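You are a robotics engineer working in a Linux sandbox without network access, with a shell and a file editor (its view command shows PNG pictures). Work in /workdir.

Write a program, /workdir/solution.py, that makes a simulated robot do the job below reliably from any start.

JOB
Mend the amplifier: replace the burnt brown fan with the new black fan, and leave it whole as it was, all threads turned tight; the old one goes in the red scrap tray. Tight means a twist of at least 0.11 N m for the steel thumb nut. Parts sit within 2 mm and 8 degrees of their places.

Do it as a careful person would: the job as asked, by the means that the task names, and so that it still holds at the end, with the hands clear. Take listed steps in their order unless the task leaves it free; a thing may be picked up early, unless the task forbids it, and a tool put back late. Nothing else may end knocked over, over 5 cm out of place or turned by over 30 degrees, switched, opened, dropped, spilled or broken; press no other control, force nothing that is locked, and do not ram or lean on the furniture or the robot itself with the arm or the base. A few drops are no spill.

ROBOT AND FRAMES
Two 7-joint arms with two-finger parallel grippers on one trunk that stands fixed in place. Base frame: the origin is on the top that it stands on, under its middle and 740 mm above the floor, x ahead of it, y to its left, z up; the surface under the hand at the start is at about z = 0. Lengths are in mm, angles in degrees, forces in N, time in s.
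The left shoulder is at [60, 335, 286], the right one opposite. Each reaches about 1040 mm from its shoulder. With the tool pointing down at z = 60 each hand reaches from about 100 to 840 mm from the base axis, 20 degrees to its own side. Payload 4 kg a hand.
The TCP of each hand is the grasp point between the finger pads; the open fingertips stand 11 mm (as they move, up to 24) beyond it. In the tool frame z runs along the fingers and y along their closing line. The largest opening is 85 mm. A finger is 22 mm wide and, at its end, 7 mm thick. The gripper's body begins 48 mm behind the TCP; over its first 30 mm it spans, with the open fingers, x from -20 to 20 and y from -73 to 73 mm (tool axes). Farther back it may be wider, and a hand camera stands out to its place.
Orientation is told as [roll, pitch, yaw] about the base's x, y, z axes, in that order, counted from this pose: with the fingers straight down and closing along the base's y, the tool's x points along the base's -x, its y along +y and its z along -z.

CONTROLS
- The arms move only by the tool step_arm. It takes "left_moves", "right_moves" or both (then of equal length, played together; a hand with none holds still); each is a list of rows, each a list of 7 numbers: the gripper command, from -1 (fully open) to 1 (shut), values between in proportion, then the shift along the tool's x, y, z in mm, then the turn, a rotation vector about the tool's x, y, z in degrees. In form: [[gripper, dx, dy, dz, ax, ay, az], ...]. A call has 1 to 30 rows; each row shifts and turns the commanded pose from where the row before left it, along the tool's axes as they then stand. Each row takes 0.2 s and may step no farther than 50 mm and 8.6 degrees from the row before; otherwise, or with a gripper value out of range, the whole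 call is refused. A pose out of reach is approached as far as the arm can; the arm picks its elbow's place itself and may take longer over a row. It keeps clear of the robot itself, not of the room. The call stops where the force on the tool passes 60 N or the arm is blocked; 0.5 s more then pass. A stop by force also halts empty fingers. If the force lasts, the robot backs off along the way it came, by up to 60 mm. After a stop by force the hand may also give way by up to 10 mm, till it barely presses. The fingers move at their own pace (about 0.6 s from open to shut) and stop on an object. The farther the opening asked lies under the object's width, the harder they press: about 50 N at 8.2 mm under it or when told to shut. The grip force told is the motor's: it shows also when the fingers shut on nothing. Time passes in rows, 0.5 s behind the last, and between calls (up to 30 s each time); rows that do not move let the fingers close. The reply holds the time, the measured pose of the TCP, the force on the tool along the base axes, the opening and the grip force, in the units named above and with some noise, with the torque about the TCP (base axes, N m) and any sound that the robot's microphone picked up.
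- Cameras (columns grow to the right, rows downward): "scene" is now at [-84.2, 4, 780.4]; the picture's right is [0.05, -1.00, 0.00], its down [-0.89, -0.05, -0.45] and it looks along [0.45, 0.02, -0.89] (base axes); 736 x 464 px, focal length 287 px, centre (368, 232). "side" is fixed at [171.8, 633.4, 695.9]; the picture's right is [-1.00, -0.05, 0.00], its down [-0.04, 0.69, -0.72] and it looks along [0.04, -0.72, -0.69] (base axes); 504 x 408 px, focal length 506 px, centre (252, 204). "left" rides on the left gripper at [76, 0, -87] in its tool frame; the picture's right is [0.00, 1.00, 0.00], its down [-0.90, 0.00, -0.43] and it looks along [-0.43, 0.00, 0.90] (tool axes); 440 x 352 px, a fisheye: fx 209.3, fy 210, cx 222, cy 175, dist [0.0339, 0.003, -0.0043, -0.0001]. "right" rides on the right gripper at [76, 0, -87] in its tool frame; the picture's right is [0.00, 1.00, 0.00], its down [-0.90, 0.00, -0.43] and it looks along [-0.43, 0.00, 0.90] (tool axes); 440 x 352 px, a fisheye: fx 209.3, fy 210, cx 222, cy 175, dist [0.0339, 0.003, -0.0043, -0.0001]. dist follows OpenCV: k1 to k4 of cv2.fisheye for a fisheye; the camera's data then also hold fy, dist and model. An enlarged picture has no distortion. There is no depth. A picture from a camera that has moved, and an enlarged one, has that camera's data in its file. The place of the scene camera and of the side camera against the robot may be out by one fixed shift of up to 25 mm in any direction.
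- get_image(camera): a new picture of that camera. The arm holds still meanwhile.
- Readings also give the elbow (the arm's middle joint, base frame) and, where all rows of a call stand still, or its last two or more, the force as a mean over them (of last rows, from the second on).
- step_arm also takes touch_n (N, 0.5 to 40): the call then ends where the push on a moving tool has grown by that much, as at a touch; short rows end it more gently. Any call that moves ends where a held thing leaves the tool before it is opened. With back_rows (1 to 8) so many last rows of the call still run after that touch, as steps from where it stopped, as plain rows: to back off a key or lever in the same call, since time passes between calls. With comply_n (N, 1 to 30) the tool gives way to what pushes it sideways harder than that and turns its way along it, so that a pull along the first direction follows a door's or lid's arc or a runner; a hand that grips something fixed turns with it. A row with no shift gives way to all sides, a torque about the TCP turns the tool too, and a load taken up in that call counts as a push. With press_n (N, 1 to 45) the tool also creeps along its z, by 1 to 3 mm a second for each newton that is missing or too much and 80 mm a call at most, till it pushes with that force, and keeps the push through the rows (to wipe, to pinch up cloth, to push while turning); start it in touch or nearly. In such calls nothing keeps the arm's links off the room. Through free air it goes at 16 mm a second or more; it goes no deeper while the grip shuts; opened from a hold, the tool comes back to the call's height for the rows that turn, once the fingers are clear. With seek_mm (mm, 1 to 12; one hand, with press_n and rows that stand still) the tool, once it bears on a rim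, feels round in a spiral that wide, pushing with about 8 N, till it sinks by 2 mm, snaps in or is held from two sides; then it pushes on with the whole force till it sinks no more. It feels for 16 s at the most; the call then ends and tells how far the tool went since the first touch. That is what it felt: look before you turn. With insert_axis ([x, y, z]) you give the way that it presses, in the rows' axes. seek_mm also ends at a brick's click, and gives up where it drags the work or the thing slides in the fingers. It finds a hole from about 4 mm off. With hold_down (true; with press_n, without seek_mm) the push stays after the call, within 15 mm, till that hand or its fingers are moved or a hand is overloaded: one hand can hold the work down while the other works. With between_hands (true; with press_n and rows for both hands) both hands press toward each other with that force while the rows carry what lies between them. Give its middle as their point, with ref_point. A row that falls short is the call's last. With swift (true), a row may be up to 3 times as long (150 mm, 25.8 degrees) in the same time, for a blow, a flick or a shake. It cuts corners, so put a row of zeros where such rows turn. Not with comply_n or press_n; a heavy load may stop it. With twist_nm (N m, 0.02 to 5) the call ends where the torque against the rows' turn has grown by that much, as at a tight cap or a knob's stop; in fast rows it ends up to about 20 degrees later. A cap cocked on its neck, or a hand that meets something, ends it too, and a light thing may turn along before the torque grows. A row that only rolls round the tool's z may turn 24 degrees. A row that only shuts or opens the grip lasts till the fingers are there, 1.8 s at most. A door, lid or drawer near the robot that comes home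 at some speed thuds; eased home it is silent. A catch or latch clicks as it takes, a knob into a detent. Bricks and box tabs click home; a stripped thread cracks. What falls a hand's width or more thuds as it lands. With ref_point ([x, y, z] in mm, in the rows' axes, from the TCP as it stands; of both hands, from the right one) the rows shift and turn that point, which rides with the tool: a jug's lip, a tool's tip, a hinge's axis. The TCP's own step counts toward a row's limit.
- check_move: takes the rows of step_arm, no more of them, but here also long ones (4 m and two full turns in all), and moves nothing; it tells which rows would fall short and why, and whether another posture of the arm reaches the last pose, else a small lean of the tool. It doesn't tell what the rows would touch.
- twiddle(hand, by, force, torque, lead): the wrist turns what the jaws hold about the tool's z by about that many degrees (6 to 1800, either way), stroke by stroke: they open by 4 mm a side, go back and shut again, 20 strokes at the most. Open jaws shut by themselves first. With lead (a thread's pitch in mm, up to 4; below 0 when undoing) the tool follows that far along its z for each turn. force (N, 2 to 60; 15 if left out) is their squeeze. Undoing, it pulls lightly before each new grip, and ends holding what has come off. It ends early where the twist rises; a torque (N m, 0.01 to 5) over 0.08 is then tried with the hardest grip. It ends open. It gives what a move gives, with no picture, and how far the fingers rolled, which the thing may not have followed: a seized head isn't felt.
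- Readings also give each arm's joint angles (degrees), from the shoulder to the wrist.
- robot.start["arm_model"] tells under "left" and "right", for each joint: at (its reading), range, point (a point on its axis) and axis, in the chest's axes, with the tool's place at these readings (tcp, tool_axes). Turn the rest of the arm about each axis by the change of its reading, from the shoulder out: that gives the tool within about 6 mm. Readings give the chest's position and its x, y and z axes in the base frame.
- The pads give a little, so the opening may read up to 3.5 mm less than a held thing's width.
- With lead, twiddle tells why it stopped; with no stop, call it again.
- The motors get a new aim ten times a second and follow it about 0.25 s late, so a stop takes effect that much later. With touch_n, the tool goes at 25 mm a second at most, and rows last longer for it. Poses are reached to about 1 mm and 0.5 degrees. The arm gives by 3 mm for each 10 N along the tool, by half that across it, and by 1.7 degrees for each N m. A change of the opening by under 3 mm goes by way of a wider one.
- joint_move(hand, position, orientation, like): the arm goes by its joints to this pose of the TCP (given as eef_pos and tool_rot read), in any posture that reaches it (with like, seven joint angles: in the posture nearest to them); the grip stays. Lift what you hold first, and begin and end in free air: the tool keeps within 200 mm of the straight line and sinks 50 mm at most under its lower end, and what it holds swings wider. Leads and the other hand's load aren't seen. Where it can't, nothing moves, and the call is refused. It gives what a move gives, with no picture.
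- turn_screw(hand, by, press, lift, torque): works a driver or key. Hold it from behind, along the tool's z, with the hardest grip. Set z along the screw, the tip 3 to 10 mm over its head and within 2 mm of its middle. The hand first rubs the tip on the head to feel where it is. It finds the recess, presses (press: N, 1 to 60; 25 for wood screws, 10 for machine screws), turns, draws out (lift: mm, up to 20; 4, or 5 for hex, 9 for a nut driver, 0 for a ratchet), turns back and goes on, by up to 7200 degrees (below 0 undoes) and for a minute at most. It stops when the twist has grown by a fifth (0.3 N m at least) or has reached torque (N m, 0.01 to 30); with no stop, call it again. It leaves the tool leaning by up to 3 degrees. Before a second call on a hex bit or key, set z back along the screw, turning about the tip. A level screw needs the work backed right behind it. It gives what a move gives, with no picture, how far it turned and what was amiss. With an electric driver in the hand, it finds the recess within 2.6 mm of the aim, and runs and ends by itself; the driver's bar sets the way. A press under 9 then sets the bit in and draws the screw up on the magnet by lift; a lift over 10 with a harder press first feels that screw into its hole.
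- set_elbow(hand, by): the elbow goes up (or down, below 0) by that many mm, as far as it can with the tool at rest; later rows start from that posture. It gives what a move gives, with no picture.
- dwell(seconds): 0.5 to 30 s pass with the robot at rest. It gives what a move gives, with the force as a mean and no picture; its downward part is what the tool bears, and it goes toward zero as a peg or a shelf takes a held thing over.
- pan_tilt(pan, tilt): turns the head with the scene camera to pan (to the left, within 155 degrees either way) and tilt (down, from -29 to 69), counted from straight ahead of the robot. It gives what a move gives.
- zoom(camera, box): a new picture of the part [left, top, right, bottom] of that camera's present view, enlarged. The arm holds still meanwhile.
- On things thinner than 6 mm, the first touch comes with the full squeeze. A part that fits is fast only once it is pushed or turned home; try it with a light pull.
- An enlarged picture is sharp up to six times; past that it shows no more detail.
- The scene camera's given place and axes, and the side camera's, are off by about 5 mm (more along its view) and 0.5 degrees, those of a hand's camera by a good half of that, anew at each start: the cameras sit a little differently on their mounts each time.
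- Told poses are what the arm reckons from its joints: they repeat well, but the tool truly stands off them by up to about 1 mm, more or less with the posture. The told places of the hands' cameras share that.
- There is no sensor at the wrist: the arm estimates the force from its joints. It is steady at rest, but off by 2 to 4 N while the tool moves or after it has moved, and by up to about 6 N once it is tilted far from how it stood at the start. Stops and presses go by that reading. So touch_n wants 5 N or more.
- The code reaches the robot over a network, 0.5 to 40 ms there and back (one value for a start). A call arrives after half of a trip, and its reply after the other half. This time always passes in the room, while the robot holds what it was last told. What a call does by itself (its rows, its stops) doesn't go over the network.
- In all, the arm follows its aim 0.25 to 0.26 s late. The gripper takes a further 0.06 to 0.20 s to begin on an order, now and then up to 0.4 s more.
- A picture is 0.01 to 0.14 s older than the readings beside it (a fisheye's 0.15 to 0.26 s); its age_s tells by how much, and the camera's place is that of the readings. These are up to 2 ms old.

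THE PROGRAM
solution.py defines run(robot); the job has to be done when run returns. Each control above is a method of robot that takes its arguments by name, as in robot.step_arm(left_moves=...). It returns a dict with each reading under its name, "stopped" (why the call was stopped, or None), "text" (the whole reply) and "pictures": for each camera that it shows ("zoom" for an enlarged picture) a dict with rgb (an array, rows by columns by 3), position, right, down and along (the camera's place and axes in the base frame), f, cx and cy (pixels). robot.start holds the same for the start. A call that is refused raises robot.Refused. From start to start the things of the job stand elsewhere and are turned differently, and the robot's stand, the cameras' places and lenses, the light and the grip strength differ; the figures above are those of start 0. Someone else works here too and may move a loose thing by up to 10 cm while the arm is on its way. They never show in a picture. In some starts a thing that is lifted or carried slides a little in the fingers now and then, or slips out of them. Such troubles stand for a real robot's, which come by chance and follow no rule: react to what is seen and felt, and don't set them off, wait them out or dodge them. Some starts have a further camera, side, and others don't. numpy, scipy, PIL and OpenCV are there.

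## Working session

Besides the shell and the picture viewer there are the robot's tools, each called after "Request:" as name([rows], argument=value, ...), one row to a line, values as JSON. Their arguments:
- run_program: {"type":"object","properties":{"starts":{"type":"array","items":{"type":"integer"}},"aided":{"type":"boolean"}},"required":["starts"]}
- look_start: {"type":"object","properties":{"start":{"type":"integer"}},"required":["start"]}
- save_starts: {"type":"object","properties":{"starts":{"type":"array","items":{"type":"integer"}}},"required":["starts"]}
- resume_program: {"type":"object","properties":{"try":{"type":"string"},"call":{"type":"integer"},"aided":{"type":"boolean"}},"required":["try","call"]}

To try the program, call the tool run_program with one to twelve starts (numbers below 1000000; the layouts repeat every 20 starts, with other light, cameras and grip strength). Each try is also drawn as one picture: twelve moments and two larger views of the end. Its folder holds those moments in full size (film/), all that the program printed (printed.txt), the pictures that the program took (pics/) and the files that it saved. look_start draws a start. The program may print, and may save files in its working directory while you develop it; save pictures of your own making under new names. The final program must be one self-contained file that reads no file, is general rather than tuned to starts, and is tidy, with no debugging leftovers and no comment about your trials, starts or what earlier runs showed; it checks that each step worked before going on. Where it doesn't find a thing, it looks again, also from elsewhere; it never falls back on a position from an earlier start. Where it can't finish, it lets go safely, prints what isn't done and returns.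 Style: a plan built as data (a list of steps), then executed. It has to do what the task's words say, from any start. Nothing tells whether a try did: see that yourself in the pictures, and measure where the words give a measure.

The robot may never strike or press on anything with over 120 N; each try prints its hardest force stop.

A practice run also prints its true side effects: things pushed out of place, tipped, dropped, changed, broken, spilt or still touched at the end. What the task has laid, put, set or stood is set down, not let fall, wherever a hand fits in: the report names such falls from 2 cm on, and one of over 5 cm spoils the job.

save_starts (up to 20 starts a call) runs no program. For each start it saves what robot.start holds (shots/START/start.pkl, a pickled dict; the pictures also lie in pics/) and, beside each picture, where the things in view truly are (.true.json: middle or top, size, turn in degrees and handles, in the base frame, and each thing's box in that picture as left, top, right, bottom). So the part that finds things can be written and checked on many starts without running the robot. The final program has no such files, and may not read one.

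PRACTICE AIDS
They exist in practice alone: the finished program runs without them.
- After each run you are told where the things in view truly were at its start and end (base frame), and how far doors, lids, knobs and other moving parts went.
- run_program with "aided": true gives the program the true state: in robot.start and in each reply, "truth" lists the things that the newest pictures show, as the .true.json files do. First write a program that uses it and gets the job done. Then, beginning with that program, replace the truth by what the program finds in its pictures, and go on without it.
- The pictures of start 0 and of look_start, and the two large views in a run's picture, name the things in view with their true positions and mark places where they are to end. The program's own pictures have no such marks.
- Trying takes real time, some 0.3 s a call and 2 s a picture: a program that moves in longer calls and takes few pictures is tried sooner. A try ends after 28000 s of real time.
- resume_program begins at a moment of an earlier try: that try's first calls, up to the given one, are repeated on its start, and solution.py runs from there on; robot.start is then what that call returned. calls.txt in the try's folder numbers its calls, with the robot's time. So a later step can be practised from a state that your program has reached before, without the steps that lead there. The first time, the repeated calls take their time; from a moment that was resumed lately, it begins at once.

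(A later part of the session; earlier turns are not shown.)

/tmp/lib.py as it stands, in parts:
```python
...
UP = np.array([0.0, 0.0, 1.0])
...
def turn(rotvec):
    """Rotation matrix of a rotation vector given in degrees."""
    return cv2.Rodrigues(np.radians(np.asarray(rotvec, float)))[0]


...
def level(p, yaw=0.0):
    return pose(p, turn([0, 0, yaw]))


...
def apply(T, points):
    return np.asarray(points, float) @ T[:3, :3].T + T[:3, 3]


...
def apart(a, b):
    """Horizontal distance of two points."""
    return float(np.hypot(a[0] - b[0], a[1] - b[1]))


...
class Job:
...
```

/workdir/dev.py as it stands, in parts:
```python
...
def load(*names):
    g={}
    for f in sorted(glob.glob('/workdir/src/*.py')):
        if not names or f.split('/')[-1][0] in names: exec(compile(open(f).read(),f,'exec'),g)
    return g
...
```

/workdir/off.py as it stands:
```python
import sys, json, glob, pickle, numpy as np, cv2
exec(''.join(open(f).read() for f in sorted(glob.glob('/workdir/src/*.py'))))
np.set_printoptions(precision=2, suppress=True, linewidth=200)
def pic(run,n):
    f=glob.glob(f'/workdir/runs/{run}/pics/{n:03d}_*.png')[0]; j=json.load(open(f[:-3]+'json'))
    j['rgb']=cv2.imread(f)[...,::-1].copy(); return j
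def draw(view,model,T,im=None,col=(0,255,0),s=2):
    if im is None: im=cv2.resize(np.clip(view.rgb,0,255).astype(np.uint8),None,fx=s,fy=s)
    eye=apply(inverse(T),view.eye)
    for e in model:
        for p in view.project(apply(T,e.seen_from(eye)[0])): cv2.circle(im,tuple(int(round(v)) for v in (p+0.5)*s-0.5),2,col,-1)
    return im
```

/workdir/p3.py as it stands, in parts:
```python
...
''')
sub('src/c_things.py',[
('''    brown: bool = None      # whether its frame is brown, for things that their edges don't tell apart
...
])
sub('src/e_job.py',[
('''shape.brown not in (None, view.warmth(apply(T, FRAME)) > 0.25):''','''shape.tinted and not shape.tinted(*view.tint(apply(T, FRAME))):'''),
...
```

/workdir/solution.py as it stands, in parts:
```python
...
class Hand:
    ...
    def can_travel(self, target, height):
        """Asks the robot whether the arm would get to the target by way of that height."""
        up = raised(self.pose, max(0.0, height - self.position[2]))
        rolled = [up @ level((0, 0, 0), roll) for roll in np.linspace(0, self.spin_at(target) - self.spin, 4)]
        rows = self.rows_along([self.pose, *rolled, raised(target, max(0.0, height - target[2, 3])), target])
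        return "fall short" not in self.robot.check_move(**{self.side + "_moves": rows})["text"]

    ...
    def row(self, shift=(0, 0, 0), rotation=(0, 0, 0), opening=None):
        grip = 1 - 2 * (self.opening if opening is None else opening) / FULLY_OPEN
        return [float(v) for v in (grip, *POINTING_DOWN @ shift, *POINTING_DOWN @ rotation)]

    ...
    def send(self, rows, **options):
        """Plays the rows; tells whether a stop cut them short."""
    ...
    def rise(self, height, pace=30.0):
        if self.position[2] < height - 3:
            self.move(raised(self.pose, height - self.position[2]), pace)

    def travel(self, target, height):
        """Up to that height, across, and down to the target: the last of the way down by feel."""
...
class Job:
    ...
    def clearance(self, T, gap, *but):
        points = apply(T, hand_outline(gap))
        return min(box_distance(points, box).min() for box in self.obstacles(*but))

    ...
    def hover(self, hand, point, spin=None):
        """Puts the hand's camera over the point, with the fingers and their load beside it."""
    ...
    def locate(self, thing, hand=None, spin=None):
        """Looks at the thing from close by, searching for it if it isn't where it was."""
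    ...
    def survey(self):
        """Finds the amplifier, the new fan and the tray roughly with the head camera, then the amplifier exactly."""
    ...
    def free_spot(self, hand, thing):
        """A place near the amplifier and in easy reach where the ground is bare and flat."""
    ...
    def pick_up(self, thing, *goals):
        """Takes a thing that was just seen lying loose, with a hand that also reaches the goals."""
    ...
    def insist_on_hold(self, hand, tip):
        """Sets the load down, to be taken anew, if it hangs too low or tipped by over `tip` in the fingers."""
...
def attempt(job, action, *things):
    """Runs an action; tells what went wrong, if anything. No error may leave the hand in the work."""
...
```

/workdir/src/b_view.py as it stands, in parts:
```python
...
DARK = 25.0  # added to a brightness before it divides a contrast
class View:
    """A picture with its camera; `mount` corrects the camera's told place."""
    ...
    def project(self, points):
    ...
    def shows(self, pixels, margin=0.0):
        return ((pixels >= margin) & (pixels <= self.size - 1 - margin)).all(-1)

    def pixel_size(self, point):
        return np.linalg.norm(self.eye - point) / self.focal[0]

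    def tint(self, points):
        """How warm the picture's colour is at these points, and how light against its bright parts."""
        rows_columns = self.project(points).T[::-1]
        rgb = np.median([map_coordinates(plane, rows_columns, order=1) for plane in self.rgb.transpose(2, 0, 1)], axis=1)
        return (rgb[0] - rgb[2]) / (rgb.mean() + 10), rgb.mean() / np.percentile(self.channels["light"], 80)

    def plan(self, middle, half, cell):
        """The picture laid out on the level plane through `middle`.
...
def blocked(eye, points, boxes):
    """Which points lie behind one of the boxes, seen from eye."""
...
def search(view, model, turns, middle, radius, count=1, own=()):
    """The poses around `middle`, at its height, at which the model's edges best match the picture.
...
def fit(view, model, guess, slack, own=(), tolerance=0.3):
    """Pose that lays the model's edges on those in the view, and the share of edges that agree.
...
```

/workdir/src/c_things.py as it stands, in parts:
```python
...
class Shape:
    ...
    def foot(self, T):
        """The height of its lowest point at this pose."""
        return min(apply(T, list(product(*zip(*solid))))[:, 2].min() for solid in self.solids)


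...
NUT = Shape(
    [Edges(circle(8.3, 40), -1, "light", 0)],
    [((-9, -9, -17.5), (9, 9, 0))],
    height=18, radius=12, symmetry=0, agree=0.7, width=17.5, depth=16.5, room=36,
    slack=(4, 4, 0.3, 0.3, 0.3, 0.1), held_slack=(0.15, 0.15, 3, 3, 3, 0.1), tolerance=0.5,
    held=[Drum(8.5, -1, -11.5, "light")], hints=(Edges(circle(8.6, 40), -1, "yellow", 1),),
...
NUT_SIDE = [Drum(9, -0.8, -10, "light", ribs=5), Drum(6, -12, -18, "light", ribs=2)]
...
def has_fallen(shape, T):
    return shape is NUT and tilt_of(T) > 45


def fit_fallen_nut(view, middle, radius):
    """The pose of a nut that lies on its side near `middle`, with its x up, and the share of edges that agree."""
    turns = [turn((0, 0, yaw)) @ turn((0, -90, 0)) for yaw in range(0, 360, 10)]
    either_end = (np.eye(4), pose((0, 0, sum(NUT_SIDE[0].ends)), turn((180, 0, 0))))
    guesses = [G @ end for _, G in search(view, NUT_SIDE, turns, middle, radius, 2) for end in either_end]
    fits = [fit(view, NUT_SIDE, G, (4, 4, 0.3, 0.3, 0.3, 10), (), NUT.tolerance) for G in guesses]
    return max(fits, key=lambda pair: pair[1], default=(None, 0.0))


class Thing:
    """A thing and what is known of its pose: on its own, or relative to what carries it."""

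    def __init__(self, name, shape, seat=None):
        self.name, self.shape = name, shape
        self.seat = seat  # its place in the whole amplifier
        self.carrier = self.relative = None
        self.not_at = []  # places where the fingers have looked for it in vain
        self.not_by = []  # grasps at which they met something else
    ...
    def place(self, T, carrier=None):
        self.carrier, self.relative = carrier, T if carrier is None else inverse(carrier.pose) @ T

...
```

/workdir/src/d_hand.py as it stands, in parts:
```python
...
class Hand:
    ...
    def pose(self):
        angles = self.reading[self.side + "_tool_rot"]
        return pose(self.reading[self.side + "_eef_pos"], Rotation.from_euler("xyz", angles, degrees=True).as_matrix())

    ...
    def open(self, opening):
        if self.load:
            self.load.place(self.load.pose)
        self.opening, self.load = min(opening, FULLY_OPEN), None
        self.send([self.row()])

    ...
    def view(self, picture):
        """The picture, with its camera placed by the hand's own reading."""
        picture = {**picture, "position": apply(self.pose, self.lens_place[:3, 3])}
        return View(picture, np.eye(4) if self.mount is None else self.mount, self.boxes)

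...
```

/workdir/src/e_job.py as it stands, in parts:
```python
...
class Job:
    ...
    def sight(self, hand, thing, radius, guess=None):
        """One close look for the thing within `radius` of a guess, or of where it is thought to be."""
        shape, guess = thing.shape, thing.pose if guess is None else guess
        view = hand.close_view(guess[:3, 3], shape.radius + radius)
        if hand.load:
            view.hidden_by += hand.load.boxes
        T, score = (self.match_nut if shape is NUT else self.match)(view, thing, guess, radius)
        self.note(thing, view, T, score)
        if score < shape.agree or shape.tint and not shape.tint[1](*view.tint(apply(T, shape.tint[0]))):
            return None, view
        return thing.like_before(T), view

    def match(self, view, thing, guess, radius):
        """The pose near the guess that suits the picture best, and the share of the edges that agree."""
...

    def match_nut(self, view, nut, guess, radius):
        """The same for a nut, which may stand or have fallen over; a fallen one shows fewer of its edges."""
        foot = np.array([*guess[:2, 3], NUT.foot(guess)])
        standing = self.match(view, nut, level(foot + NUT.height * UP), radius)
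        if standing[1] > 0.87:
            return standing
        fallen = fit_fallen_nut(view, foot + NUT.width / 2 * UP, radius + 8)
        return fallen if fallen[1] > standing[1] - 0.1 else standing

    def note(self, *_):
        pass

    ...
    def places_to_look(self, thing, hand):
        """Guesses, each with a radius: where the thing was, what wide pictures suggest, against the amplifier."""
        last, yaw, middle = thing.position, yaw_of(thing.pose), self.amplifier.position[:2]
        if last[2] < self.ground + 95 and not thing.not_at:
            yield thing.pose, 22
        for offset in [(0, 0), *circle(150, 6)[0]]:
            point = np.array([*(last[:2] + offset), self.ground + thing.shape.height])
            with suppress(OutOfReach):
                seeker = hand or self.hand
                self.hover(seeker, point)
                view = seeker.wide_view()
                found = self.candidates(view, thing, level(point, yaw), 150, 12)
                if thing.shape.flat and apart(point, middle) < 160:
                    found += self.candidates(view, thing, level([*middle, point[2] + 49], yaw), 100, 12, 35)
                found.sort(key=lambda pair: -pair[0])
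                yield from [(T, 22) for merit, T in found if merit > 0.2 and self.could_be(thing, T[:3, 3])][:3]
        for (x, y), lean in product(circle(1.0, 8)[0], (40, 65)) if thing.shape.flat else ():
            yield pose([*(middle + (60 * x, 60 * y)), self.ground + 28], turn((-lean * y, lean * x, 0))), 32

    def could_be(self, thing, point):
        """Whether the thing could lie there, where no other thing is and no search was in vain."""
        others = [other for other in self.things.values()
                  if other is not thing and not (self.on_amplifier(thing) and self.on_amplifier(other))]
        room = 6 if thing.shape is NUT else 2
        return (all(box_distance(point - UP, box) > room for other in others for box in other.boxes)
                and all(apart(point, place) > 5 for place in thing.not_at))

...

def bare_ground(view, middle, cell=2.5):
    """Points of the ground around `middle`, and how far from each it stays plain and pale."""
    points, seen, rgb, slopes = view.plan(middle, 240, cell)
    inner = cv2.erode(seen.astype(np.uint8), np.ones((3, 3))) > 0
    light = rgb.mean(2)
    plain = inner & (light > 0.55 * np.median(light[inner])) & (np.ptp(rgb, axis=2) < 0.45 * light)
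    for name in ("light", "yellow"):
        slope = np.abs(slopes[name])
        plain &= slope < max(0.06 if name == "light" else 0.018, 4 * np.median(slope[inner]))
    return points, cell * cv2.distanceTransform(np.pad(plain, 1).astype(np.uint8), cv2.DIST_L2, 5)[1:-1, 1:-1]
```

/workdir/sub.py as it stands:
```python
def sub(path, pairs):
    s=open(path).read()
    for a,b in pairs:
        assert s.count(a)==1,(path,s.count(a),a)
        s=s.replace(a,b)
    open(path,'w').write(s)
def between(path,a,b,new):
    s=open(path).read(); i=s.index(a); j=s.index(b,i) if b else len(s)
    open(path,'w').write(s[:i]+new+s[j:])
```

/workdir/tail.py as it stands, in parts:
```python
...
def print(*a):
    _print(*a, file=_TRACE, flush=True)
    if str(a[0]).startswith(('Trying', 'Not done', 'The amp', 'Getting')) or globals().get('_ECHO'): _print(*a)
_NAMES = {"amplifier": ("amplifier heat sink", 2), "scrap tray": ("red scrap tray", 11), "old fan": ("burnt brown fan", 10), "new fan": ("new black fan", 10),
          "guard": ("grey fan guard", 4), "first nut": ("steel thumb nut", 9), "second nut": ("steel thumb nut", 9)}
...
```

View /tmp/o.png

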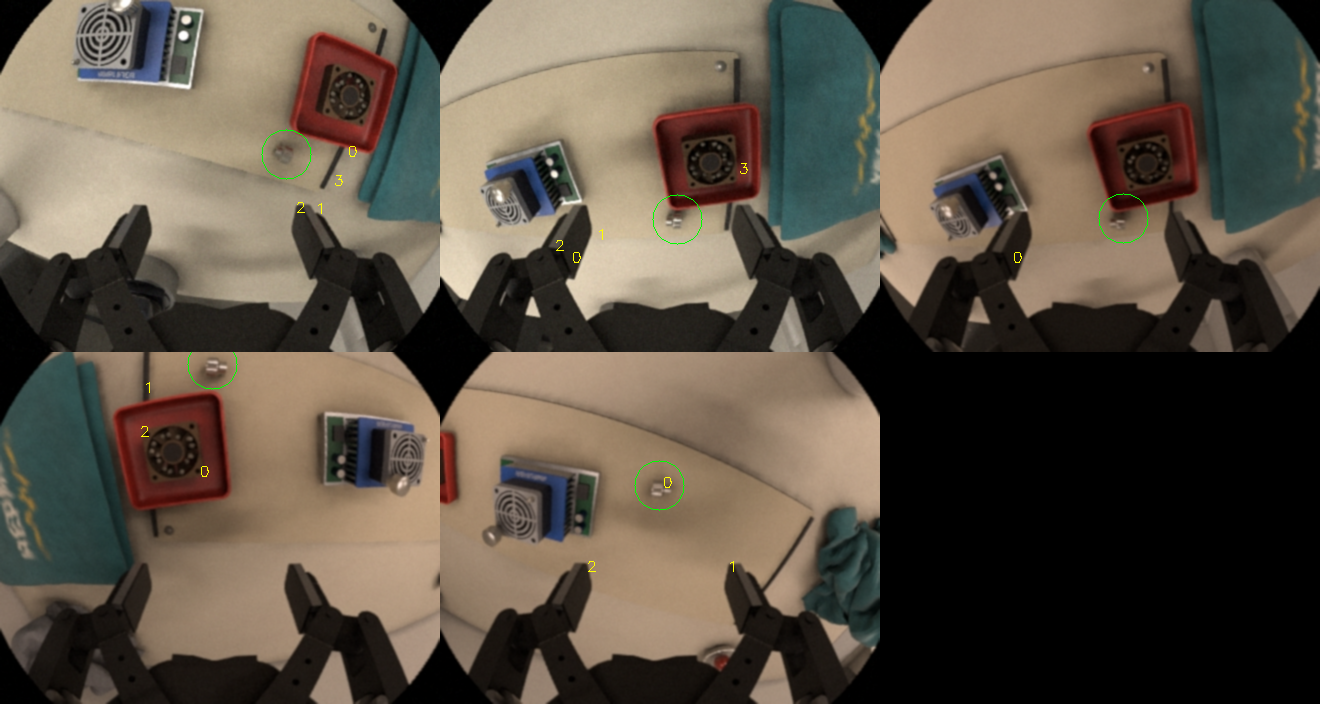

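```bash
cd /workdir; cat > t18.py <<'E'
from off import *
import time
start=pickle.load(open('shots/15/start.pkl','rb'))
class R: pass
r=R(); r.start=start; job=Job(r); job.ground=7; nut=job.nuts[1]; nut.place(level((0,0,25)))
job.amplifier.place(level((330,18,45),0)); job.tray.place(level((320,-193,32))); job.old_fan.place(level((320,-190,34)))
ims=[]
def specks(view, middle):
    points, bare = bare_ground(view, middle)
    _, _, stats, centres = cv2.connectedComponentsWithStats(np.uint8(bare == 0))
    return bare,[(points[int(row), int(column)],2.5*stat[2:4],stat[4]) for stat, (column, row) in zip(stats, centres) if 12 < 2.5*stat[2:4].min() and 2.5*stat[2:4].max() < 45]
for n,true in ((409,(247,-149)),(420,(247,-149)),(438,(247,-149)),(523,(247,-149)),(565,(297,140))):
    v=View(pic('038_start95',n)); t=time.time()
    mid=np.array((277,-98,16) if n<560 else (297,140,16),float)
    bare,c=specks(v,mid)
    print(n,'%.1f'%(time.time()-t),[(int(apart(p,true)),s,a) for p,s,a in c])
    ims.append(cv2.resize(np.uint8(np.clip(bare*8+80*(bare>0),0,255)),None,fx=2,fy=2,interpolation=0))
ims.append(0*ims[0])
cv2.imwrite('/tmp/o.png',np.vstack([np.hstack(ims[:3]),np.hstack(ims[3:])]))
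E
python3 t18.py
```

```text
409 0.0 [(3, array([32.5, 30. ]), np.int32(108))]
420 0.0 []
438 0.0 [(218, array([15. , 17.5]), np.int32(13)), (159, array([17.5, 12.5]), np.int32(17))]
523 0.0 []
565 0.0 [(2, array([37.5, 42.5]), np.int32(170))]
```

View /tmp/o.png

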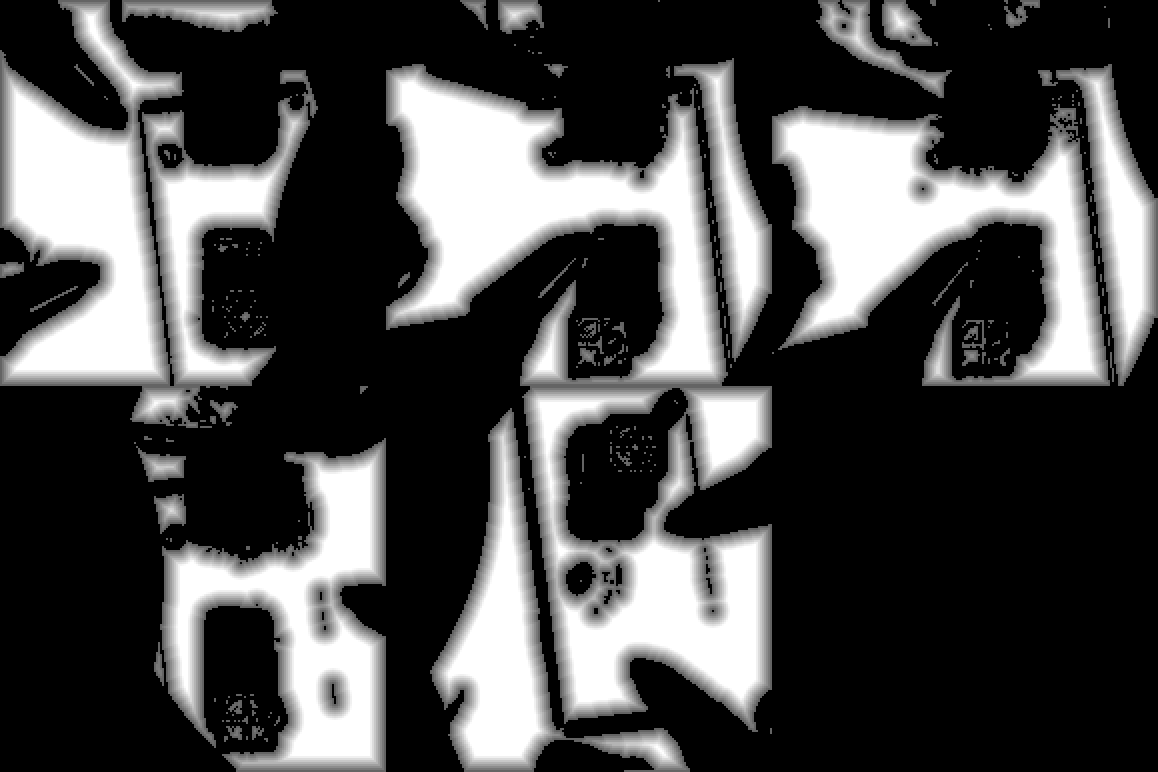

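```bash
cd /workdir; cat > t18.py <<'E'
from off import *
import time
start=pickle.load(open('shots/15/start.pkl','rb'))
class R: pass
r=R(); r.start=start; job=Job(r); job.ground=7; nut=job.nuts[1]; nut.place(level((0,0,25)))
job.amplifier.place(level((330,18,45),0)); job.tray.place(level((320,-193,32))); job.old_fan.place(level((320,-190,34)))
ims=[]
def specks(view, middle, radius, count):
    points, seen, _, slopes = view.plan(middle, radius, 1.5)
    slope = slopes["light"] / (np.abs(slopes["light"]) + 0.08)
    blur=lambda a,s: gaussian_filter(a,s/1.5)
    mixed = lambda s: blur(np.abs(slope)**2,s) - np.abs(blur(slope**2,s))
    merit = mixed(6) - 1.0*mixed(16)
    merit[~(cv2.erode(np.uint8(seen),np.ones((15,15)))>0)]=0
    m0=merit.copy(); out=[]
    for _ in range(count):
        at = np.unravel_index(merit.argmax(), merit.shape); out.append((merit[at],points[at]))
        merit[np.linalg.norm(points - points[at], axis=-1) < 20] = -1
    return m0,out
from scipy.ndimage import gaussian_filter
for n,true in ((409,(247,-149)),(420,(247,-149)),(438,(247,-149)),(523,(247,-149)),(565,(297,140))):
    v=View(pic('038_start95',n)); t=time.time()
    mid=np.array((277,-98,16) if n<560 else (297,140,16),float)
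    bare,c=specks(v,mid,150,12)
    print(n,'%.1f'%(time.time()-t),[(round(float(m),3),int(apart(p,true))) for m,p in c if job.could_be(nut,p)])
    ims.append(cv2.resize(np.uint8(np.clip(bare*2000,0,255)),None,fx=2,fy=2,interpolation=0))
ims.append(0*ims[0])
cv2.imwrite('/tmp/o.png',np.vstack([np.hstack(ims[:3]),np.hstack(ims[3:])]))
E
python3 t18.py; python3 - <<'E'
import pickle,glob
for f in sorted(glob.glob('/workdir/runs/0[23][189]_start*/log.pkl')):
    L=pickle.load(open(f,'rb')); print(f.split('/')[3],sum(l['name']=='wide' for l in L),end='; ')
E
```

```text
409 0.0 [(0.284, 175), (0.254, 69), (0.137, 172), (0.131, 65), (0.128, 154)]
420 0.0 [(0.174, 64), (0.17, 67), (0.146, 184), (0.136, 195), (0.126, 177), (0.114, 10)]
438 0.0 [(0.189, 56), (0.154, 14), (0.151, 199), (0.142, 181), (0.139, 138), (0.102, 192)]
523 0.0 [(0.16, 10), (0.139, 13)]
565 0.0 [(0.273, 133), (0.268, 128), (0.182, 8), (0.151, 152), (0.09, 13), (0.063, 173), (0.05, 157)]
021_start21 0; 021_start22 0; 021_start23 0; 021_start24 0; 021_start25 0; 021_start26 0; 021_start27 0; 021_start29 0; 021_start30 0; 021_start35 0; 021_start37 0; 021_start38 0; 028_start60 4; 028_start61 4; 028_start62 4; 028_start63 4; 028_start64 5; 028_start65 5; 028_start66 4; 028_start67 4; 028_start68 4; 028_start69 4; 028_start70 4; 028_start71 4; 029_start72 4; 029_start73 4; 029_start74 4; 029_start75 4; 029_start76 4; 029_start77 4; 029_start78 4; 029_start79 4; 029_start80 4; 029_start81 4; 029_start82 4; 029_start83 5; 031_start1 4; 031_start10 4; 031_start22 5; 031_start25 7; 031_start48 5; 031_start72 5; 039_start88 4; 039_start95 5; 
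```

```bash
cd /workdir; cat > t18.py <<'E'
from off import *
import time
def specks(view, middle, cell, thr):
    points, seen, _, slopes = view.plan(middle, 160, cell)
    edges = np.abs(slopes["light"]) > thr
    edges = cv2.dilate(np.uint8(edges | ~seen), np.ones((3, 3)))
    _, _, stats, centres = cv2.connectedComponentsWithStats(edges)
    return edges,[points[int(row), int(column)] for stat, (column, row) in zip(stats, centres) if 16 < cell*stat[2:4].min() and cell*stat[2:4].max() < 42]
ims=[]
for cell,thr in ((1.5,0.06),(1.5,0.1),(2,0.08),(2,0.12),(2,0.16)):
  out=[]
  for n,true in ((409,(247,-149)),(420,(247,-149)),(438,(247,-149)),(523,(247,-149)),(565,(297,140))):
    v=View(pic('038_start95',n)); t=time.time()
    mid=np.array((277,-98,16) if n<560 else (297,140,16),float)
    e,c=specks(v,mid,cell,thr); out.append([int(apart(p,true)) for p in c])
    if thr==0.12: ims.append(cv2.resize(e*255,None,fx=2,fy=2,interpolation=0))
  print(cell,thr,out)
ims.append(0*ims[0])
cv2.imwrite('/tmp/o.png',np.vstack([np.hstack(ims[:3]),np.hstack(ims[3:])]))
V=[]
for f in sorted(glob.glob('/workdir/runs/0[23][189]_start*/log.pkl')):
    L=pickle.load(open(f,'rb')); nuts={}
    for l in L:
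        if 'nut' in l['name'] and l['held'] is None and l['T'] is not None and l['score']>0.85: nuts[l['name']]=l['T'][:3,3]
        if l['name']=='wide' and nuts and len([x for x in L if x['name']=='wide' and x['call']<=l['call']])<=4:
            v=View(l['pic'],l['mount'],l['hidden']); v.camera=l['told']@l['mount']; v.eye=v.camera[:3,3]
            for p in nuts.values():
                if v.shows(v.project(p),25) and not blocked(v.eye,p[None]+[[0,0,0],[15,0,0],[0,15,0],[-15,0,0],[0,-15,0]],v.hidden_by).any() and apart(p,v.eye)<130: V.append((v,p))
print(len(V))
for cell,thr in ((1.5,0.06),(1.5,0.1),(2,0.08),(2,0.12),(2,0.16)):
    r=[[apart(q,p) for q in specks(v,np.r_[(p[:2]+v.eye[:2])/2,16],cell,thr)[1]] for v,p in V]
    print(cell,thr,'found',np.mean([min(x+[99])<12 for x in r]).round(2),'false per view',np.mean([sum(d>12 for d in x) for x in r]).round(2))
E
python3 t18.py
```

```text
1.5 0.06 [[], [], [], [], [1]]
1.5 0.1 [[5], [], [], [], [1]]
2 0.08 [[], [], [], [], [2]]
2 0.12 [[6], [], [], [], [0]]
2 0.16 [[8], [], [], [], [4]]
41
1.5 0.06 found 0.9 false per view 0.51
1.5 0.1 found 1.0 false per view 0.56
2 0.08 found 0.9 false per view 0.49
2 0.12 found 0.98 false per view 0.49
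2 0.16 found 1.0 false per view 0.46
```

```bash
cd /workdir; cat > t16.py <<'E'
from off import *
start=pickle.load(open('shots/15/start.pkl','rb'))
class R: pass
r=R(); r.start=start; job=Job(r); job.ground=7; nut=job.nuts[1]; nut.place(level((0,0,25)))
job.amplifier.place(level((330,18,45),0)); job.tray.place(level((320,-193,32))); job.old_fan.place(level((320,-190,34)))
ims=[];raw=[]
for n in (532,535,561,568,577):
    v=View(pic('038_start95',n),pose((0,0,0))); ray=v.camera[:3,:3]@np.r_[(v.size/2-v.centre)/v.focal,1]; mid=v.eye+ray*(16-v.eye[2])/ray[2]; mid[2]=25
    T,s=job.match_nut(v,nut,level(mid),22); F,f=fit_fallen_nut(v,mid-9*UP,30); print(n,'%.2f'%s,has_fallen(NUT,T),'fallen %.2f'%f,F[:3,3],F[:3,2],F[2,0].round(2),np.round(v.tint(apply(T,NUT.tint[0])),2),v.pixel_size(mid))
    for L,m in ((ims,NUT_SIDE),(raw,[])):
        im=draw(v,m,F,s=1.6); c=(v.project(apply(F,(0,0,-9)))*1.6).astype(int); im=np.pad(im,((130,130),(130,130),(0,0))); L.append(im[c[1]:c[1]+260,c[0]:c[0]+260])
cv2.imwrite('/tmp/o.png',np.vstack([np.hstack(raw),np.hstack(ims)])[...,::-1])
E
python3 t16.py
```

```text
532 0.76 True fallen 0.75 [ 245.07 -156.19   16.  ] [-0.16 -0.99  0.  ] 1.0 [0.3  0.76] 0.16416686727998597
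535 0.68 True fallen 0.67 [ 245.84 -155.58   15.99] [-0.24 -0.97 -0.  ] 1.0 [0.32 0.8 ] 0.16379686102937033
561 0.69 True fallen 0.69 [299.31 133.3   16.  ] [ 0.17 -0.99 -0.  ] 1.0 [0.34 0.74] 0.16347718902014155
568 0.63 True fallen 0.63 [297.83 143.67  16.  ] [-0.15  0.99  0.  ] 1.0 [0.31 0.77] 0.1636089765622869
577 0.69 True fallen 0.64 [300.86 133.47  16.  ] [ 0.12 -0.99  0.  ] 1.0 [0.28 1.  ] 0.1651779584411732
```

View /tmp/o.png

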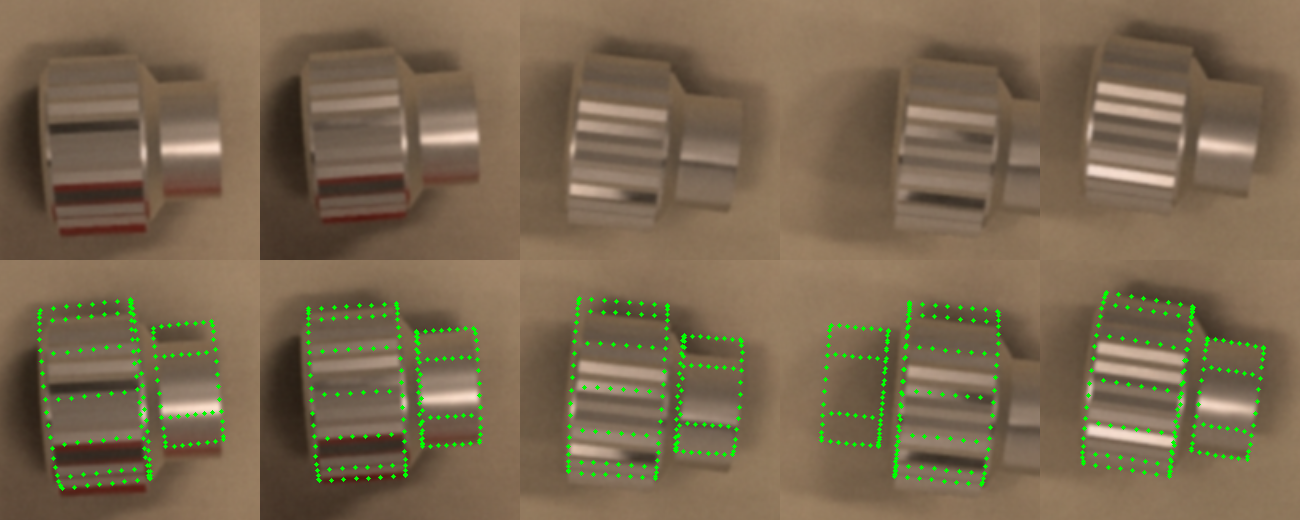

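```bash
cd /workdir; cat > t16.py <<'E'
from off import *
start=pickle.load(open('shots/15/start.pkl','rb'))
turns = [turn((0, 0, yaw)) @ turn((0, -90, 0)) for yaw in range(0, 360, 10)]
def contrast(v,P):
    l=map_coordinates(v.channels['light'],v.project(P).T[::-1],order=1); return np.abs(np.diff(l)).sum()/(l.mean()+DARK)
NECK=np.array([(6*np.cos(a),6*np.sin(a),-15) for a in np.linspace(-1.2,1.2,13)])
HEAD=np.array([(9*np.cos(a),9*np.sin(a),-5) for a in np.linspace(-1.2,1.2,21)])
for n in (532,535,561,568,577,393,415):
    v=View(pic('038_start95',n),pose((0,0,0))); ray=v.camera[:3,:3]@np.r_[(v.size/2-v.centre)/v.focal,1]; mid=v.eye+ray*(16-v.eye[2])/ray[2]
    (m,G),=search(v,NUT_SIDE,turns,mid,30,1)
    for end in (np.eye(4), pose((0, 0, sum(NUT_SIDE[0].ends)), turn((180, 0, 0)))):
        T,s=fit(v,NUT_SIDE,G@end,(4, 4, 0.3, 0.3, 0.3, 10), (), NUT.tolerance)
        print(n,'merit %.2f score %.2f'%(m,s),T[:3,3],T[:3,2],'neck %.2f head %.2f'%(contrast(v,apply(T,NECK)),contrast(v,apply(T,HEAD))))
E
python3 t16.py
```

```text
532 merit 0.23 score 0.75 [ 245.07 -156.19   16.  ] [-0.16 -0.99  0.  ] neck 2.30 head 2.61
532 merit 0.23 score 0.62 [ 247.29 -145.25   16.  ] [ 0.21  0.98 -0.  ] neck 0.38 head 2.62
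535 merit 0.24 score 0.67 [ 245.84 -155.58   15.99] [-0.24 -0.97 -0.  ] neck 1.57 head 2.87
535 merit 0.24 score 0.53 [ 249.17 -144.67   16.  ] [0.3  0.95 0.  ] neck 0.60 head 3.18
561 merit 0.25 score 0.69 [299.31 133.3   16.  ] [ 0.17 -0.99 -0.  ] neck 0.71 head 3.23
561 merit 0.25 score 0.53 [298.05 144.45  16.  ] [-0.11  0.99  0.  ] neck 0.18 head 2.14
568 merit 0.25 score 0.61 [299.38 132.81  16.  ] [ 0.18 -0.98  0.  ] neck 1.04 head 2.97
568 merit 0.25 score 0.63 [297.83 143.67  16.  ] [-0.15  0.99  0.  ] neck 0.21 head 3.00
577 merit 0.28 score 0.64 [300.86 133.47  16.  ] [ 0.12 -0.99  0.  ] neck 1.71 head 4.02
577 merit 0.28 score 0.49 [298.94 144.64  16.  ] [-0.05  1.    0.  ] neck 0.18 head 3.63
393 merit 0.24 score 0.56 [262.66 -71.93  16.  ] [ 0.16  0.99 -0.  ] neck 0.27 head 2.17
393 merit 0.24 score 0.44 [260.27 -84.82  16.  ] [-0.16 -0.99  0.  ] neck 0.18 head 1.51
415 merit 0.30 score 0.57 [ 347.43 -154.99   16.  ] [ 0.01 -1.    0.  ] neck 0.25 head 0.67
415 merit 0.30 score 0.77 [ 347.38 -145.23   16.  ] [-0.02  1.   -0.  ] neck 0.26 head 0.63
```

```bash
cd /workdir; cat > /tmp/p.py <<'E'
from sub import *
between('src/c_things.py','def fit_fallen_nut','class Thing:','''def glint(view, T, radius, z):
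    """How much the brightness goes up and down across the upper side of a cylinder that lies at T, with its x up."""
    across = [(radius * np.cos(angle), radius * np.sin(angle), z) for angle in np.linspace(-1.2, 1.2, 2 * radius + 1)]
    light = map_coordinates(view.channels["light"], view.project(apply(T, across)).T[::-1], order=1)
    return np.abs(np.diff(light)).sum() / (light.mean() + DARK)


def find_fallen_nut(view, middle, radius):
    """The pose of a nut that lies on its side near `middle`, if one does; its knurled head and its neck glint."""
    turns = [turn((0, 0, yaw)) @ turn((0, -90, 0)) for yaw in range(0, 360, 10)]
    either_end = (np.eye(4), pose((0, 0, sum(NUT_SIDE[0].ends)), turn((180, 0, 0))))
    for _, guess in search(view, NUT_SIDE, turns, middle, radius, 2):
        fits = [fit(view, NUT_SIDE, guess @ end, (4, 4, 0.3, 0.3, 0.3, 10), (), NUT.tolerance) for end in either_end]
        T, score = max(fits, key=lambda pair: glint(view, pair[0], 6, -15))
        if score > 0.55 and glint(view, T, 9, -5) > 1.5 and glint(view, T, 6, -15) > 0.5:
            return T
    return None


''')
between('src/e_job.py','    def match_nut','    def note','')
sub('src/e_job.py',[('''        T, score = (self.match_nut if shape is NUT else self.match)(view, thing, guess, radius)
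        self.note(thing, view, T, score)
        if score < shape.agree or''','''        if shape is NUT:
            guess = level([*guess[:2, 3], NUT.foot(guess) + NUT.height])
        T, score = self.match(view, thing, guess, radius)
        self.note(thing, view, T, score)
        if shape is NUT and score < 0.87:
            fallen = find_fallen_nut(view, apply(guess, -NUT.height / 2 * UP), radius + 8)
            if fallen is not None:
                self.note(thing, view, fallen, 9)
                return fallen, view
        if score < shape.agree or'''),
('''                found.sort(key=lambda pair: -pair[0])
''','''                found.sort(key=lambda pair: -pair[0])
                if thing.shape is NUT:
                    yield from [(level(spot), 22) for spot in specks(view, point) if self.could_be(thing, spot)][:2]
'''),
('''def bare_ground(view''','''def specks(view, middle, cell=1.5):
    """Places around `middle` where something of a nut's size lies by itself, the nearest first."""
    points, seen, _, slopes = view.plan(middle, 160, cell)
    patches = cv2.dilate(np.uint8((np.abs(slopes["light"]) > 0.1) | ~seen), np.ones((3, 3)))
    _, _, boxes, centres = cv2.connectedComponentsWithStats(patches)
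    small = (np.abs(cell * boxes[:, 2:4] - 29) < 13).all(1)
    return sorted((points[int(row), int(column)] for column, row in centres[small]), key=lambda spot: apart(spot, middle))


def bare_ground(view''')])
E
PYTHONPATH=. python3 /tmp/p.py; cat > t19.py <<'E'
from off import *
from multiprocessing import Pool
def one(f):
    out=[]
    for l in pickle.load(open(f,'rb')):
        if 'nut' in l['name'] and l['held'] is None and l['T'] is not None:
            v=View(l['pic'],l['mount'],l['hidden']); v.camera=l['told']@l['mount']; v.eye=v.camera[:3,3]
            F=find_fallen_nut(v,l['T'][:3,3]-9*UP,30)
            out.append((f.split('/')[3],l['call'],round(l['score'],2),F is not None))
    return out
R=sum(Pool(4).map(one,sorted(glob.glob('/workdir/runs/0[23][189]_start*/log.pkl'))),[])
print(len(R)); print([r for r in R if r[3]]); print([r for r in R if r[2]<0.87])
E
nproc; time python3 t19.py
```

```text
2
multiprocessing.pool.RemoteTraceback: 
"""
Traceback (most recent call last):
  File "/workdir/t19.py", line 7, in one
    v=View(l['pic'],l['mount'],l['hidden']); v.camera=l['told']@l['mount']; v.eye=v.camera[:3,3]
                                                      ~^^^^^^^^
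KeyError: 'told'
"""

The above exception was the direct cause of the following exception:

Traceback (most recent call last):
  File "/workdir/t19.py", line 11, in <module>
    R=sum(Pool(4).map(one,sorted(glob.glob('/workdir/runs/0[23][189]_start*/log.pkl'))),[])
          ~~~~~~~~~~~^^^^^^^^^^^^^^^^^^^^^^^^^^^^^^^^^^^^^^^^^^^^^^^^^^^^^^^^^^^^^^^^^^
KeyError: 'told'

real	0m14.122s
user	0m26.387s
sys	0m0.663s
```

```bash
cd /workdir; sed -i "s/0\[23\]\[189\]_start/0[23][89]_start/" t19.py; time python3 t19.py
```

```text
102
[]
[('028_start62', 84, 0.85, False), ('028_start65', 346, 0.85, False), ('028_start68', 148, 0.85, False), ('029_start76', 145, 0.85, False), ('029_start82', 84, 0.85, False)]
real	0m11.631s
user	0m21.263s
sys	0m0.438s
```

```bash
cd /workdir; cat > x7.py <<'E'
def _truth(job,thing):
    r=job.robot.get_image(camera='scene')
    c=[t for t in r['truth'] if t['name']==_NAMES[thing.name][0]]
    return ' '.join('%s yaw %s tilt %s;'%(np.round(t['centre']),t['yaw'],t['tilt']) for t in c if t['centre'][2]<60)
def _try(job,action,thing,n=4):
    for k in range(n):
        t=attempt(job,action,thing)
        if t is None: return True
        print('Trying',action.__name__,thing,':',t, '| truth', _truth(job,thing)); attempt(job,Job.back_off)
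    print('Trying FAILED',action.__name__,thing,_truth(job,thing)); return False
def _topple(job,nut,rng):
    hand=job.hand; goal=job.free_spot(hand); spot=goal[:3,3]*(1,1,0)+(0,0,job.ground)
    for _ in range(10):
        T=hand.at(spot+UP*40,rng.uniform(-100,100))@pose(R=turn((0,50,0)))
        T[:3,3]+=spot-apply(T,(0,0,-24))+UP*14
        if hand.can_travel(T,job.cruise) and job.clearance(T,30,nut)>15: break
    hand.travel(T,job.cruise); hand.open(32); hand.send([hand.row()]*3); hand.rise(job.cruise)
    nut.place(level(spot+(*rng.uniform(-50,50,2),18)))
    job.hover(hand,job.amplifier.position,0)
    print('Trying TOPPLED ->',_truth(job,nut))
def _get(job,nut):
    if nut.loose:
        job.locate(nut); print('  located',nut.position,nut.pose[:3,2],_truth(job,nut)); job.pick_up(nut,job.amplifier.position)
    job.insist_on_hold(job.hand,4)
def _exp(robot):
    rng=np.random.default_rng(int(abs(sum(robot.start['right_eef_pos'])*10))+_SEED)
    job=Job(robot); job.survey(); nut=job.nuts[0]
    if not _try(job,Job.unscrew,nut): return
    for k in range(3):
        _topple(job,nut,rng)
        if not _try(job,_get,nut,6): return
        print('Trying RECOVERED')
    if not _try(job,Job.screw_on,nut): return
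    print('The amp: experiment done')
_run=_exp
_SEED=1
E
cat src/*.py tail.py x7.py > solution.py; python3 -m pyflakes solution.py
```

```text
python3.13: No module named pyflakes
```

Request:
run_program(starts=[3,8,15], aided=true)

```text
start 3: the program crashed; ended at 159 s after 90 calls; force stops 0; side effects: amp nut1 is still touched; picture: runs/040_start3/film.png
truly, at the start (base frame, mm): new black fan middle [380.0, 213.0, 17.0], turned 39.0 degrees; grey fan guard middle [329.0, 20.0, 69.0], turned -90.0 degrees; steel thumb nut middle [309.0, 40.0, 82.0], turned -90.0 degrees; steel thumb nut middle [349.0, 0.0, 82.0], turned -90.0 degrees; burnt brown fan middle [329.0, 20.0, 55.0], turned -90.0 degrees; red scrap tray top [319.0, -195.0, 13.0], turned -90.0 degrees; red scrap tray middle [319.0, -194.0, 20.0], turned -90.0 degrees; beige work board middle [381.0, 46.0, 6.0], turned -88.0 degrees; amplifier heat sink middle [329.0, 20.0, 43.0], turned -90.0 degrees; red trackball ball middle [611.0, 331.0, 24.0], turned -3.0 degrees; small white dish middle [611.0, 331.0, 10.0], turned -3.0 degrees; folded teal t-shirt middle [330.0, -453.0, 29.0], turned -179.0 degrees; teal t-shirt middle [329.0, 518.0, 44.0], its own corners (two of the hem, then the upper outer ends) [[235.0, 510.0, 3.0], [339.0, 536.0, 2.0], [248.0, 392.0, 12.0], [260.0, 577.0, 1.0]], the middle of its top edge [438.0, 486.0, 4.0], 12% lying open; folded teal t-shirt middle [334.0, -459.0, 9.0], turned 179.0 degrees; grey t-shirt middle [614.0, -449.0, 54.0], its own corners (two of the hem, then the upper outer ends) [[697.0, -487.0, 2.0], [672.0, -470.0, 2.0], [703.0, -400.0, 26.0], [692.0, -407.0, 1.0]], the middle of its top edge [584.0, -439.0, 88.0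], 10% lying open
truly, at the end (base frame, mm): new black fan middle [380.0, 213.0, 17.0], turned 39.0 degrees; grey fan guard middle [329.0, 19.0, 69.0], turned -91.0 degrees; steel thumb nut middle [309.0, 40.0, 82.0], turned -91.0 degrees; steel thumb nut middle [330.0, 136.0, 50.0], turned 6.0 degrees; burnt brown fan middle [329.0, 19.0, 55.0], turned -91.0 degrees; red scrap tray top [319.0, -194.0, 13.0], turned -90.0 degrees; beige work board middle [381.0, 46.0, 6.0], turned -88.0 degrees; amplifier heat sink middle [329.0, 19.0, 43.0], turned -91.0 degrees; teal t-shirt middle [329.0, 518.0, 44.0], its own corners (two of the hem, then the upper outer ends) [[235.0, 510.0, 3.0], [339.0, 536.0, 2.0], [248.0, 392.0, 12.0], [260.0, 577.0, 1.0]], the middle of its top edge [438.0, 486.0, 4.0], 12% lying open; red scrap tray middle [319.0, -194.0, 20.0], turned -90.0 degrees; red trackball ball middle [611.0, 331.0, 24.0], turned -3.0 degrees; small white dish middle [611.0, 331.0, 10.0], turned -3.0 degrees
Traceback (most recent call last):
  File "solution.py", line 1636, in run
    try: _run(P)
         ~~~~^^^
  File "solution.py", line 1668, in _exp
    _topple(job,nut,rng)
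    ~~~~~~~^^^^^^^^^^^^^
  File "solution.py", line 1655, in _topple
    hand.travel(T,job.cruise); hand.open(32); hand.send([hand.row()]*3); hand.rise(job.cruise)
    ~~~~~~~~~~~^^^^^^^^^^^^^^
  File "solution.py", line 701, in travel
    raise Trouble(f"the {self.side} hand met something on its way down")
<run_path>.Trouble: the right hand met something on its way down

start 8: the program crashed; ended at 153 s after 78 calls; force stops 0; side effects: amp nut1 is still touched; picture: runs/040_start8/film.png
truly, at the start (base frame, mm): new black fan middle [234.0, 146.0, 17.0], turned -69.0 degrees; grey fan guard middle [329.0, 70.0, 69.0], turned -90.0 degrees; steel thumb nut middle [309.0, 90.0, 82.0], turned -90.0 degrees; steel thumb nut middle [349.0, 50.0, 82.0], turned -90.0 degrees; burnt brown fan middle [329.0, 70.0, 55.0], turned -90.0 degrees; red scrap tray top [319.0, -145.0, 14.0], turned -90.0 degrees; red trackball ball middle [612.0, 415.0, 24.0], turned -15.0 degrees; small white dish middle [612.0, 415.0, 10.0], turned -15.0 degrees; red scrap tray middle [319.0, -145.0, 21.0], turned -90.0 degrees; teal t-shirt middle [329.0, 568.0, 44.0], its own corners (two of the hem, then the upper outer ends) [[235.0, 560.0, 3.0], [339.0, 586.0, 2.0], [248.0, 442.0, 12.0], [260.0, 627.0, 1.0]], the middle of its top edge [438.0, 536.0, 4.0], 12% lying open; amplifier heat sink middle [329.0, 70.0, 43.0], turned -90.0 degrees; beige work board middle [323.0, 98.0, 6.0], turned -101.0 degrees; folded teal t-shirt middle [330.0, -403.0, 29.0], turned -179.0 degrees
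truly, at the end (base frame, mm): new black fan middle [234.0, 147.0, 17.0], turned -69.0 degrees; grey fan guard middle [330.0, 70.0, 69.0], turned -90.0 degrees; steel thumb nut middle [310.0, 90.0, 82.0], turned -90.0 degrees; steel thumb nut middle [264.0, -28.0, 116.0], turned 1.0 degrees; burnt brown fan middle [330.0, 69.0, 55.0], turned -90.0 degrees; red scrap tray top [319.0, -144.0, 14.0], turned -90.0 degrees; red scrap tray middle [319.0, -144.0, 21.0], turned -90.0 degrees; amplifier heat sink middle [330.0, 69.0, 43.0], turned -90.0 degrees; beige work board middle [323.0, 98.0, 6.0], turned -101.0 degrees; teal t-shirt middle [329.0, 568.0, 44.0], its own corners (two of the hem, then the upper outer ends) [[235.0, 560.0, 3.0], [339.0, 586.0, 2.0], [248.0, 442.0, 12.0], [260.0, 627.0, 1.0]], the middle of its top edge [438.0, 536.0, 4.0], 12% lying open; folded teal t-shirt middle [330.0, -403.0, 29.0], turned -179.0 degrees; folded teal t-shirt middle [334.0, -409.0, 9.0], turned 179.0 degrees; red trackball ball middle [612.0, 415.0, 24.0], turned -15.0 degrees; small white dish middle [612.0, 415.0, 10.0], turned -15.0 degrees
Traceback (most recent call last):
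  File "solution.py", line 1636, in run
    try: _run(P)
         ~~~~^^^
  File "solution.py", line 1668, in _exp
    _topple(job,nut,rng)
    ~~~~~~~^^^^^^^^^^^^^
  File "solution.py", line 1655, in _topple
    hand.travel(T,job.cruise); hand.open(32); hand.send([hand.row()]*3); hand.rise(job.cruise)
    ~~~~~~~~~~~^^^^^^^^^^^^^^
  File "solution.py", line 699, in travel
    self.move(raised(target, 35), 20.0)
    ~~~~~~~~~^^^^^^^^^^^^^^^^^^^^^^^^^^
  File "solution.py", line 648, in move
    raise Trouble(f"the {self.side} hand was stopped on its way")
<run_path>.Trouble: the right hand was stopped on its way

start 15: the program crashed; ended at 263 s after 188 calls; force stops 0; side effects: amp nut0 is still touched; amp nut1 is still touched; picture: runs/040_start15/film.png
truly, at the start (base frame, mm): new black fan middle [400.0, 183.0, 17.0], turned -155.0 degrees; grey fan guard middle [329.0, 20.0, 69.0], turned -90.0 degrees; steel thumb nut middle [309.0, 40.0, 82.0], turned -90.0 degrees; steel thumb nut middle [349.0, 0.0, 82.0], turned -90.0 degrees; burnt brown fan middle [329.0, 20.0, 55.0], turned -90.0 degrees; red scrap tray top [319.0, -195.0, 14.0], turned -90.0 degrees; red trackball ball middle [577.0, 332.0, 24.0], turned -12.0 degrees; small white dish middle [577.0, 332.0, 10.0], turned -12.0 degrees; beige work board middle [345.0, 52.0, 6.0], turned -97.0 degrees; amplifier heat sink middle [329.0, 20.0, 43.0], turned -90.0 degrees; red scrap tray middle [319.0, -194.0, 21.0], turned -90.0 degrees; teal t-shirt middle [329.0, 518.0, 44.0], its own corners (two of the hem, then the upper outer ends) [[235.0, 510.0, 3.0], [339.0, 536.0, 2.0], [248.0, 392.0, 12.0], [260.0, 577.0, 1.0]], the middle of its top edge [438.0, 486.0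, 4.0], 12% lying open
truly, at the end (base frame, mm): new black fan middle [400.0, 183.0, 17.0], turned -155.0 degrees; grey fan guard middle [329.0, 19.0, 69.0], turned -91.0 degrees; steel thumb nut middle [310.0, 39.0, 82.0], turned -91.0 degrees; steel thumb nut middle [330.0, 134.0, 60.0], turned 167.0 degrees; burnt brown fan middle [329.0, 19.0, 55.0], turned -91.0 degrees; red scrap tray top [319.0, -194.0, 14.0], turned -90.0 degrees; beige work board middle [345.0, 52.0, 6.0], turned -97.0 degrees; amplifier heat sink middle [329.0, 19.0, 43.0], turned -91.0 degrees; teal t-shirt middle [329.0, 518.0, 44.0], its own corners (two of the hem, then the upper outer ends) [[235.0, 510.0, 3.0], [339.0, 536.0, 2.0], [248.0, 392.0, 12.0], [260.0, 577.0, 1.0]], the middle of its top edge [438.0, 486.0, 4.0], 12% lying open; red scrap tray middle [319.0, -194.0, 21.0], turned -90.0 degrees; red trackball ball middle [577.0, 332.0, 24.0], turned -12.0 degrees; small white dish middle [577.0, 332.0, 10.0], turned -12.0 degrees
Trying TOPPLED -> [318. 146.  16.] yaw -106.0 tilt 90;
Trying _get first nut : the right hand was stopped on its way | truth 
Trying _get first nut : the first nut had shifted in the fingers | truth [284. 134.  16.] yaw 116.0 tilt 0;
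Trying _get first nut : the right hand didn't get where it should | truth [284. 134.  16.] yaw 116.0 tilt 0;
Trying RECOVERED
Traceback (most recent call last):
  File "solution.py", line 1636, in run
    try: _run(P)
         ~~~~^^^
  File "solution.py", line 1668, in _exp
    _topple(job,nut,rng)
    ~~~~~~~^^^^^^^^^^^^^
  File "solution.py", line 1655, in _topple
    hand.travel(T,job.cruise); hand.open(32); hand.send([hand.row()]*3); hand.rise(job.cruise)
    ~~~~~~~~~~~^^^^^^^^^^^^^^
  File "solution.py", line 701, in travel
    raise Trouble(f"the {self.side} hand met something on its way down")
<run_path>.Trouble: the right hand met something on its way down
```

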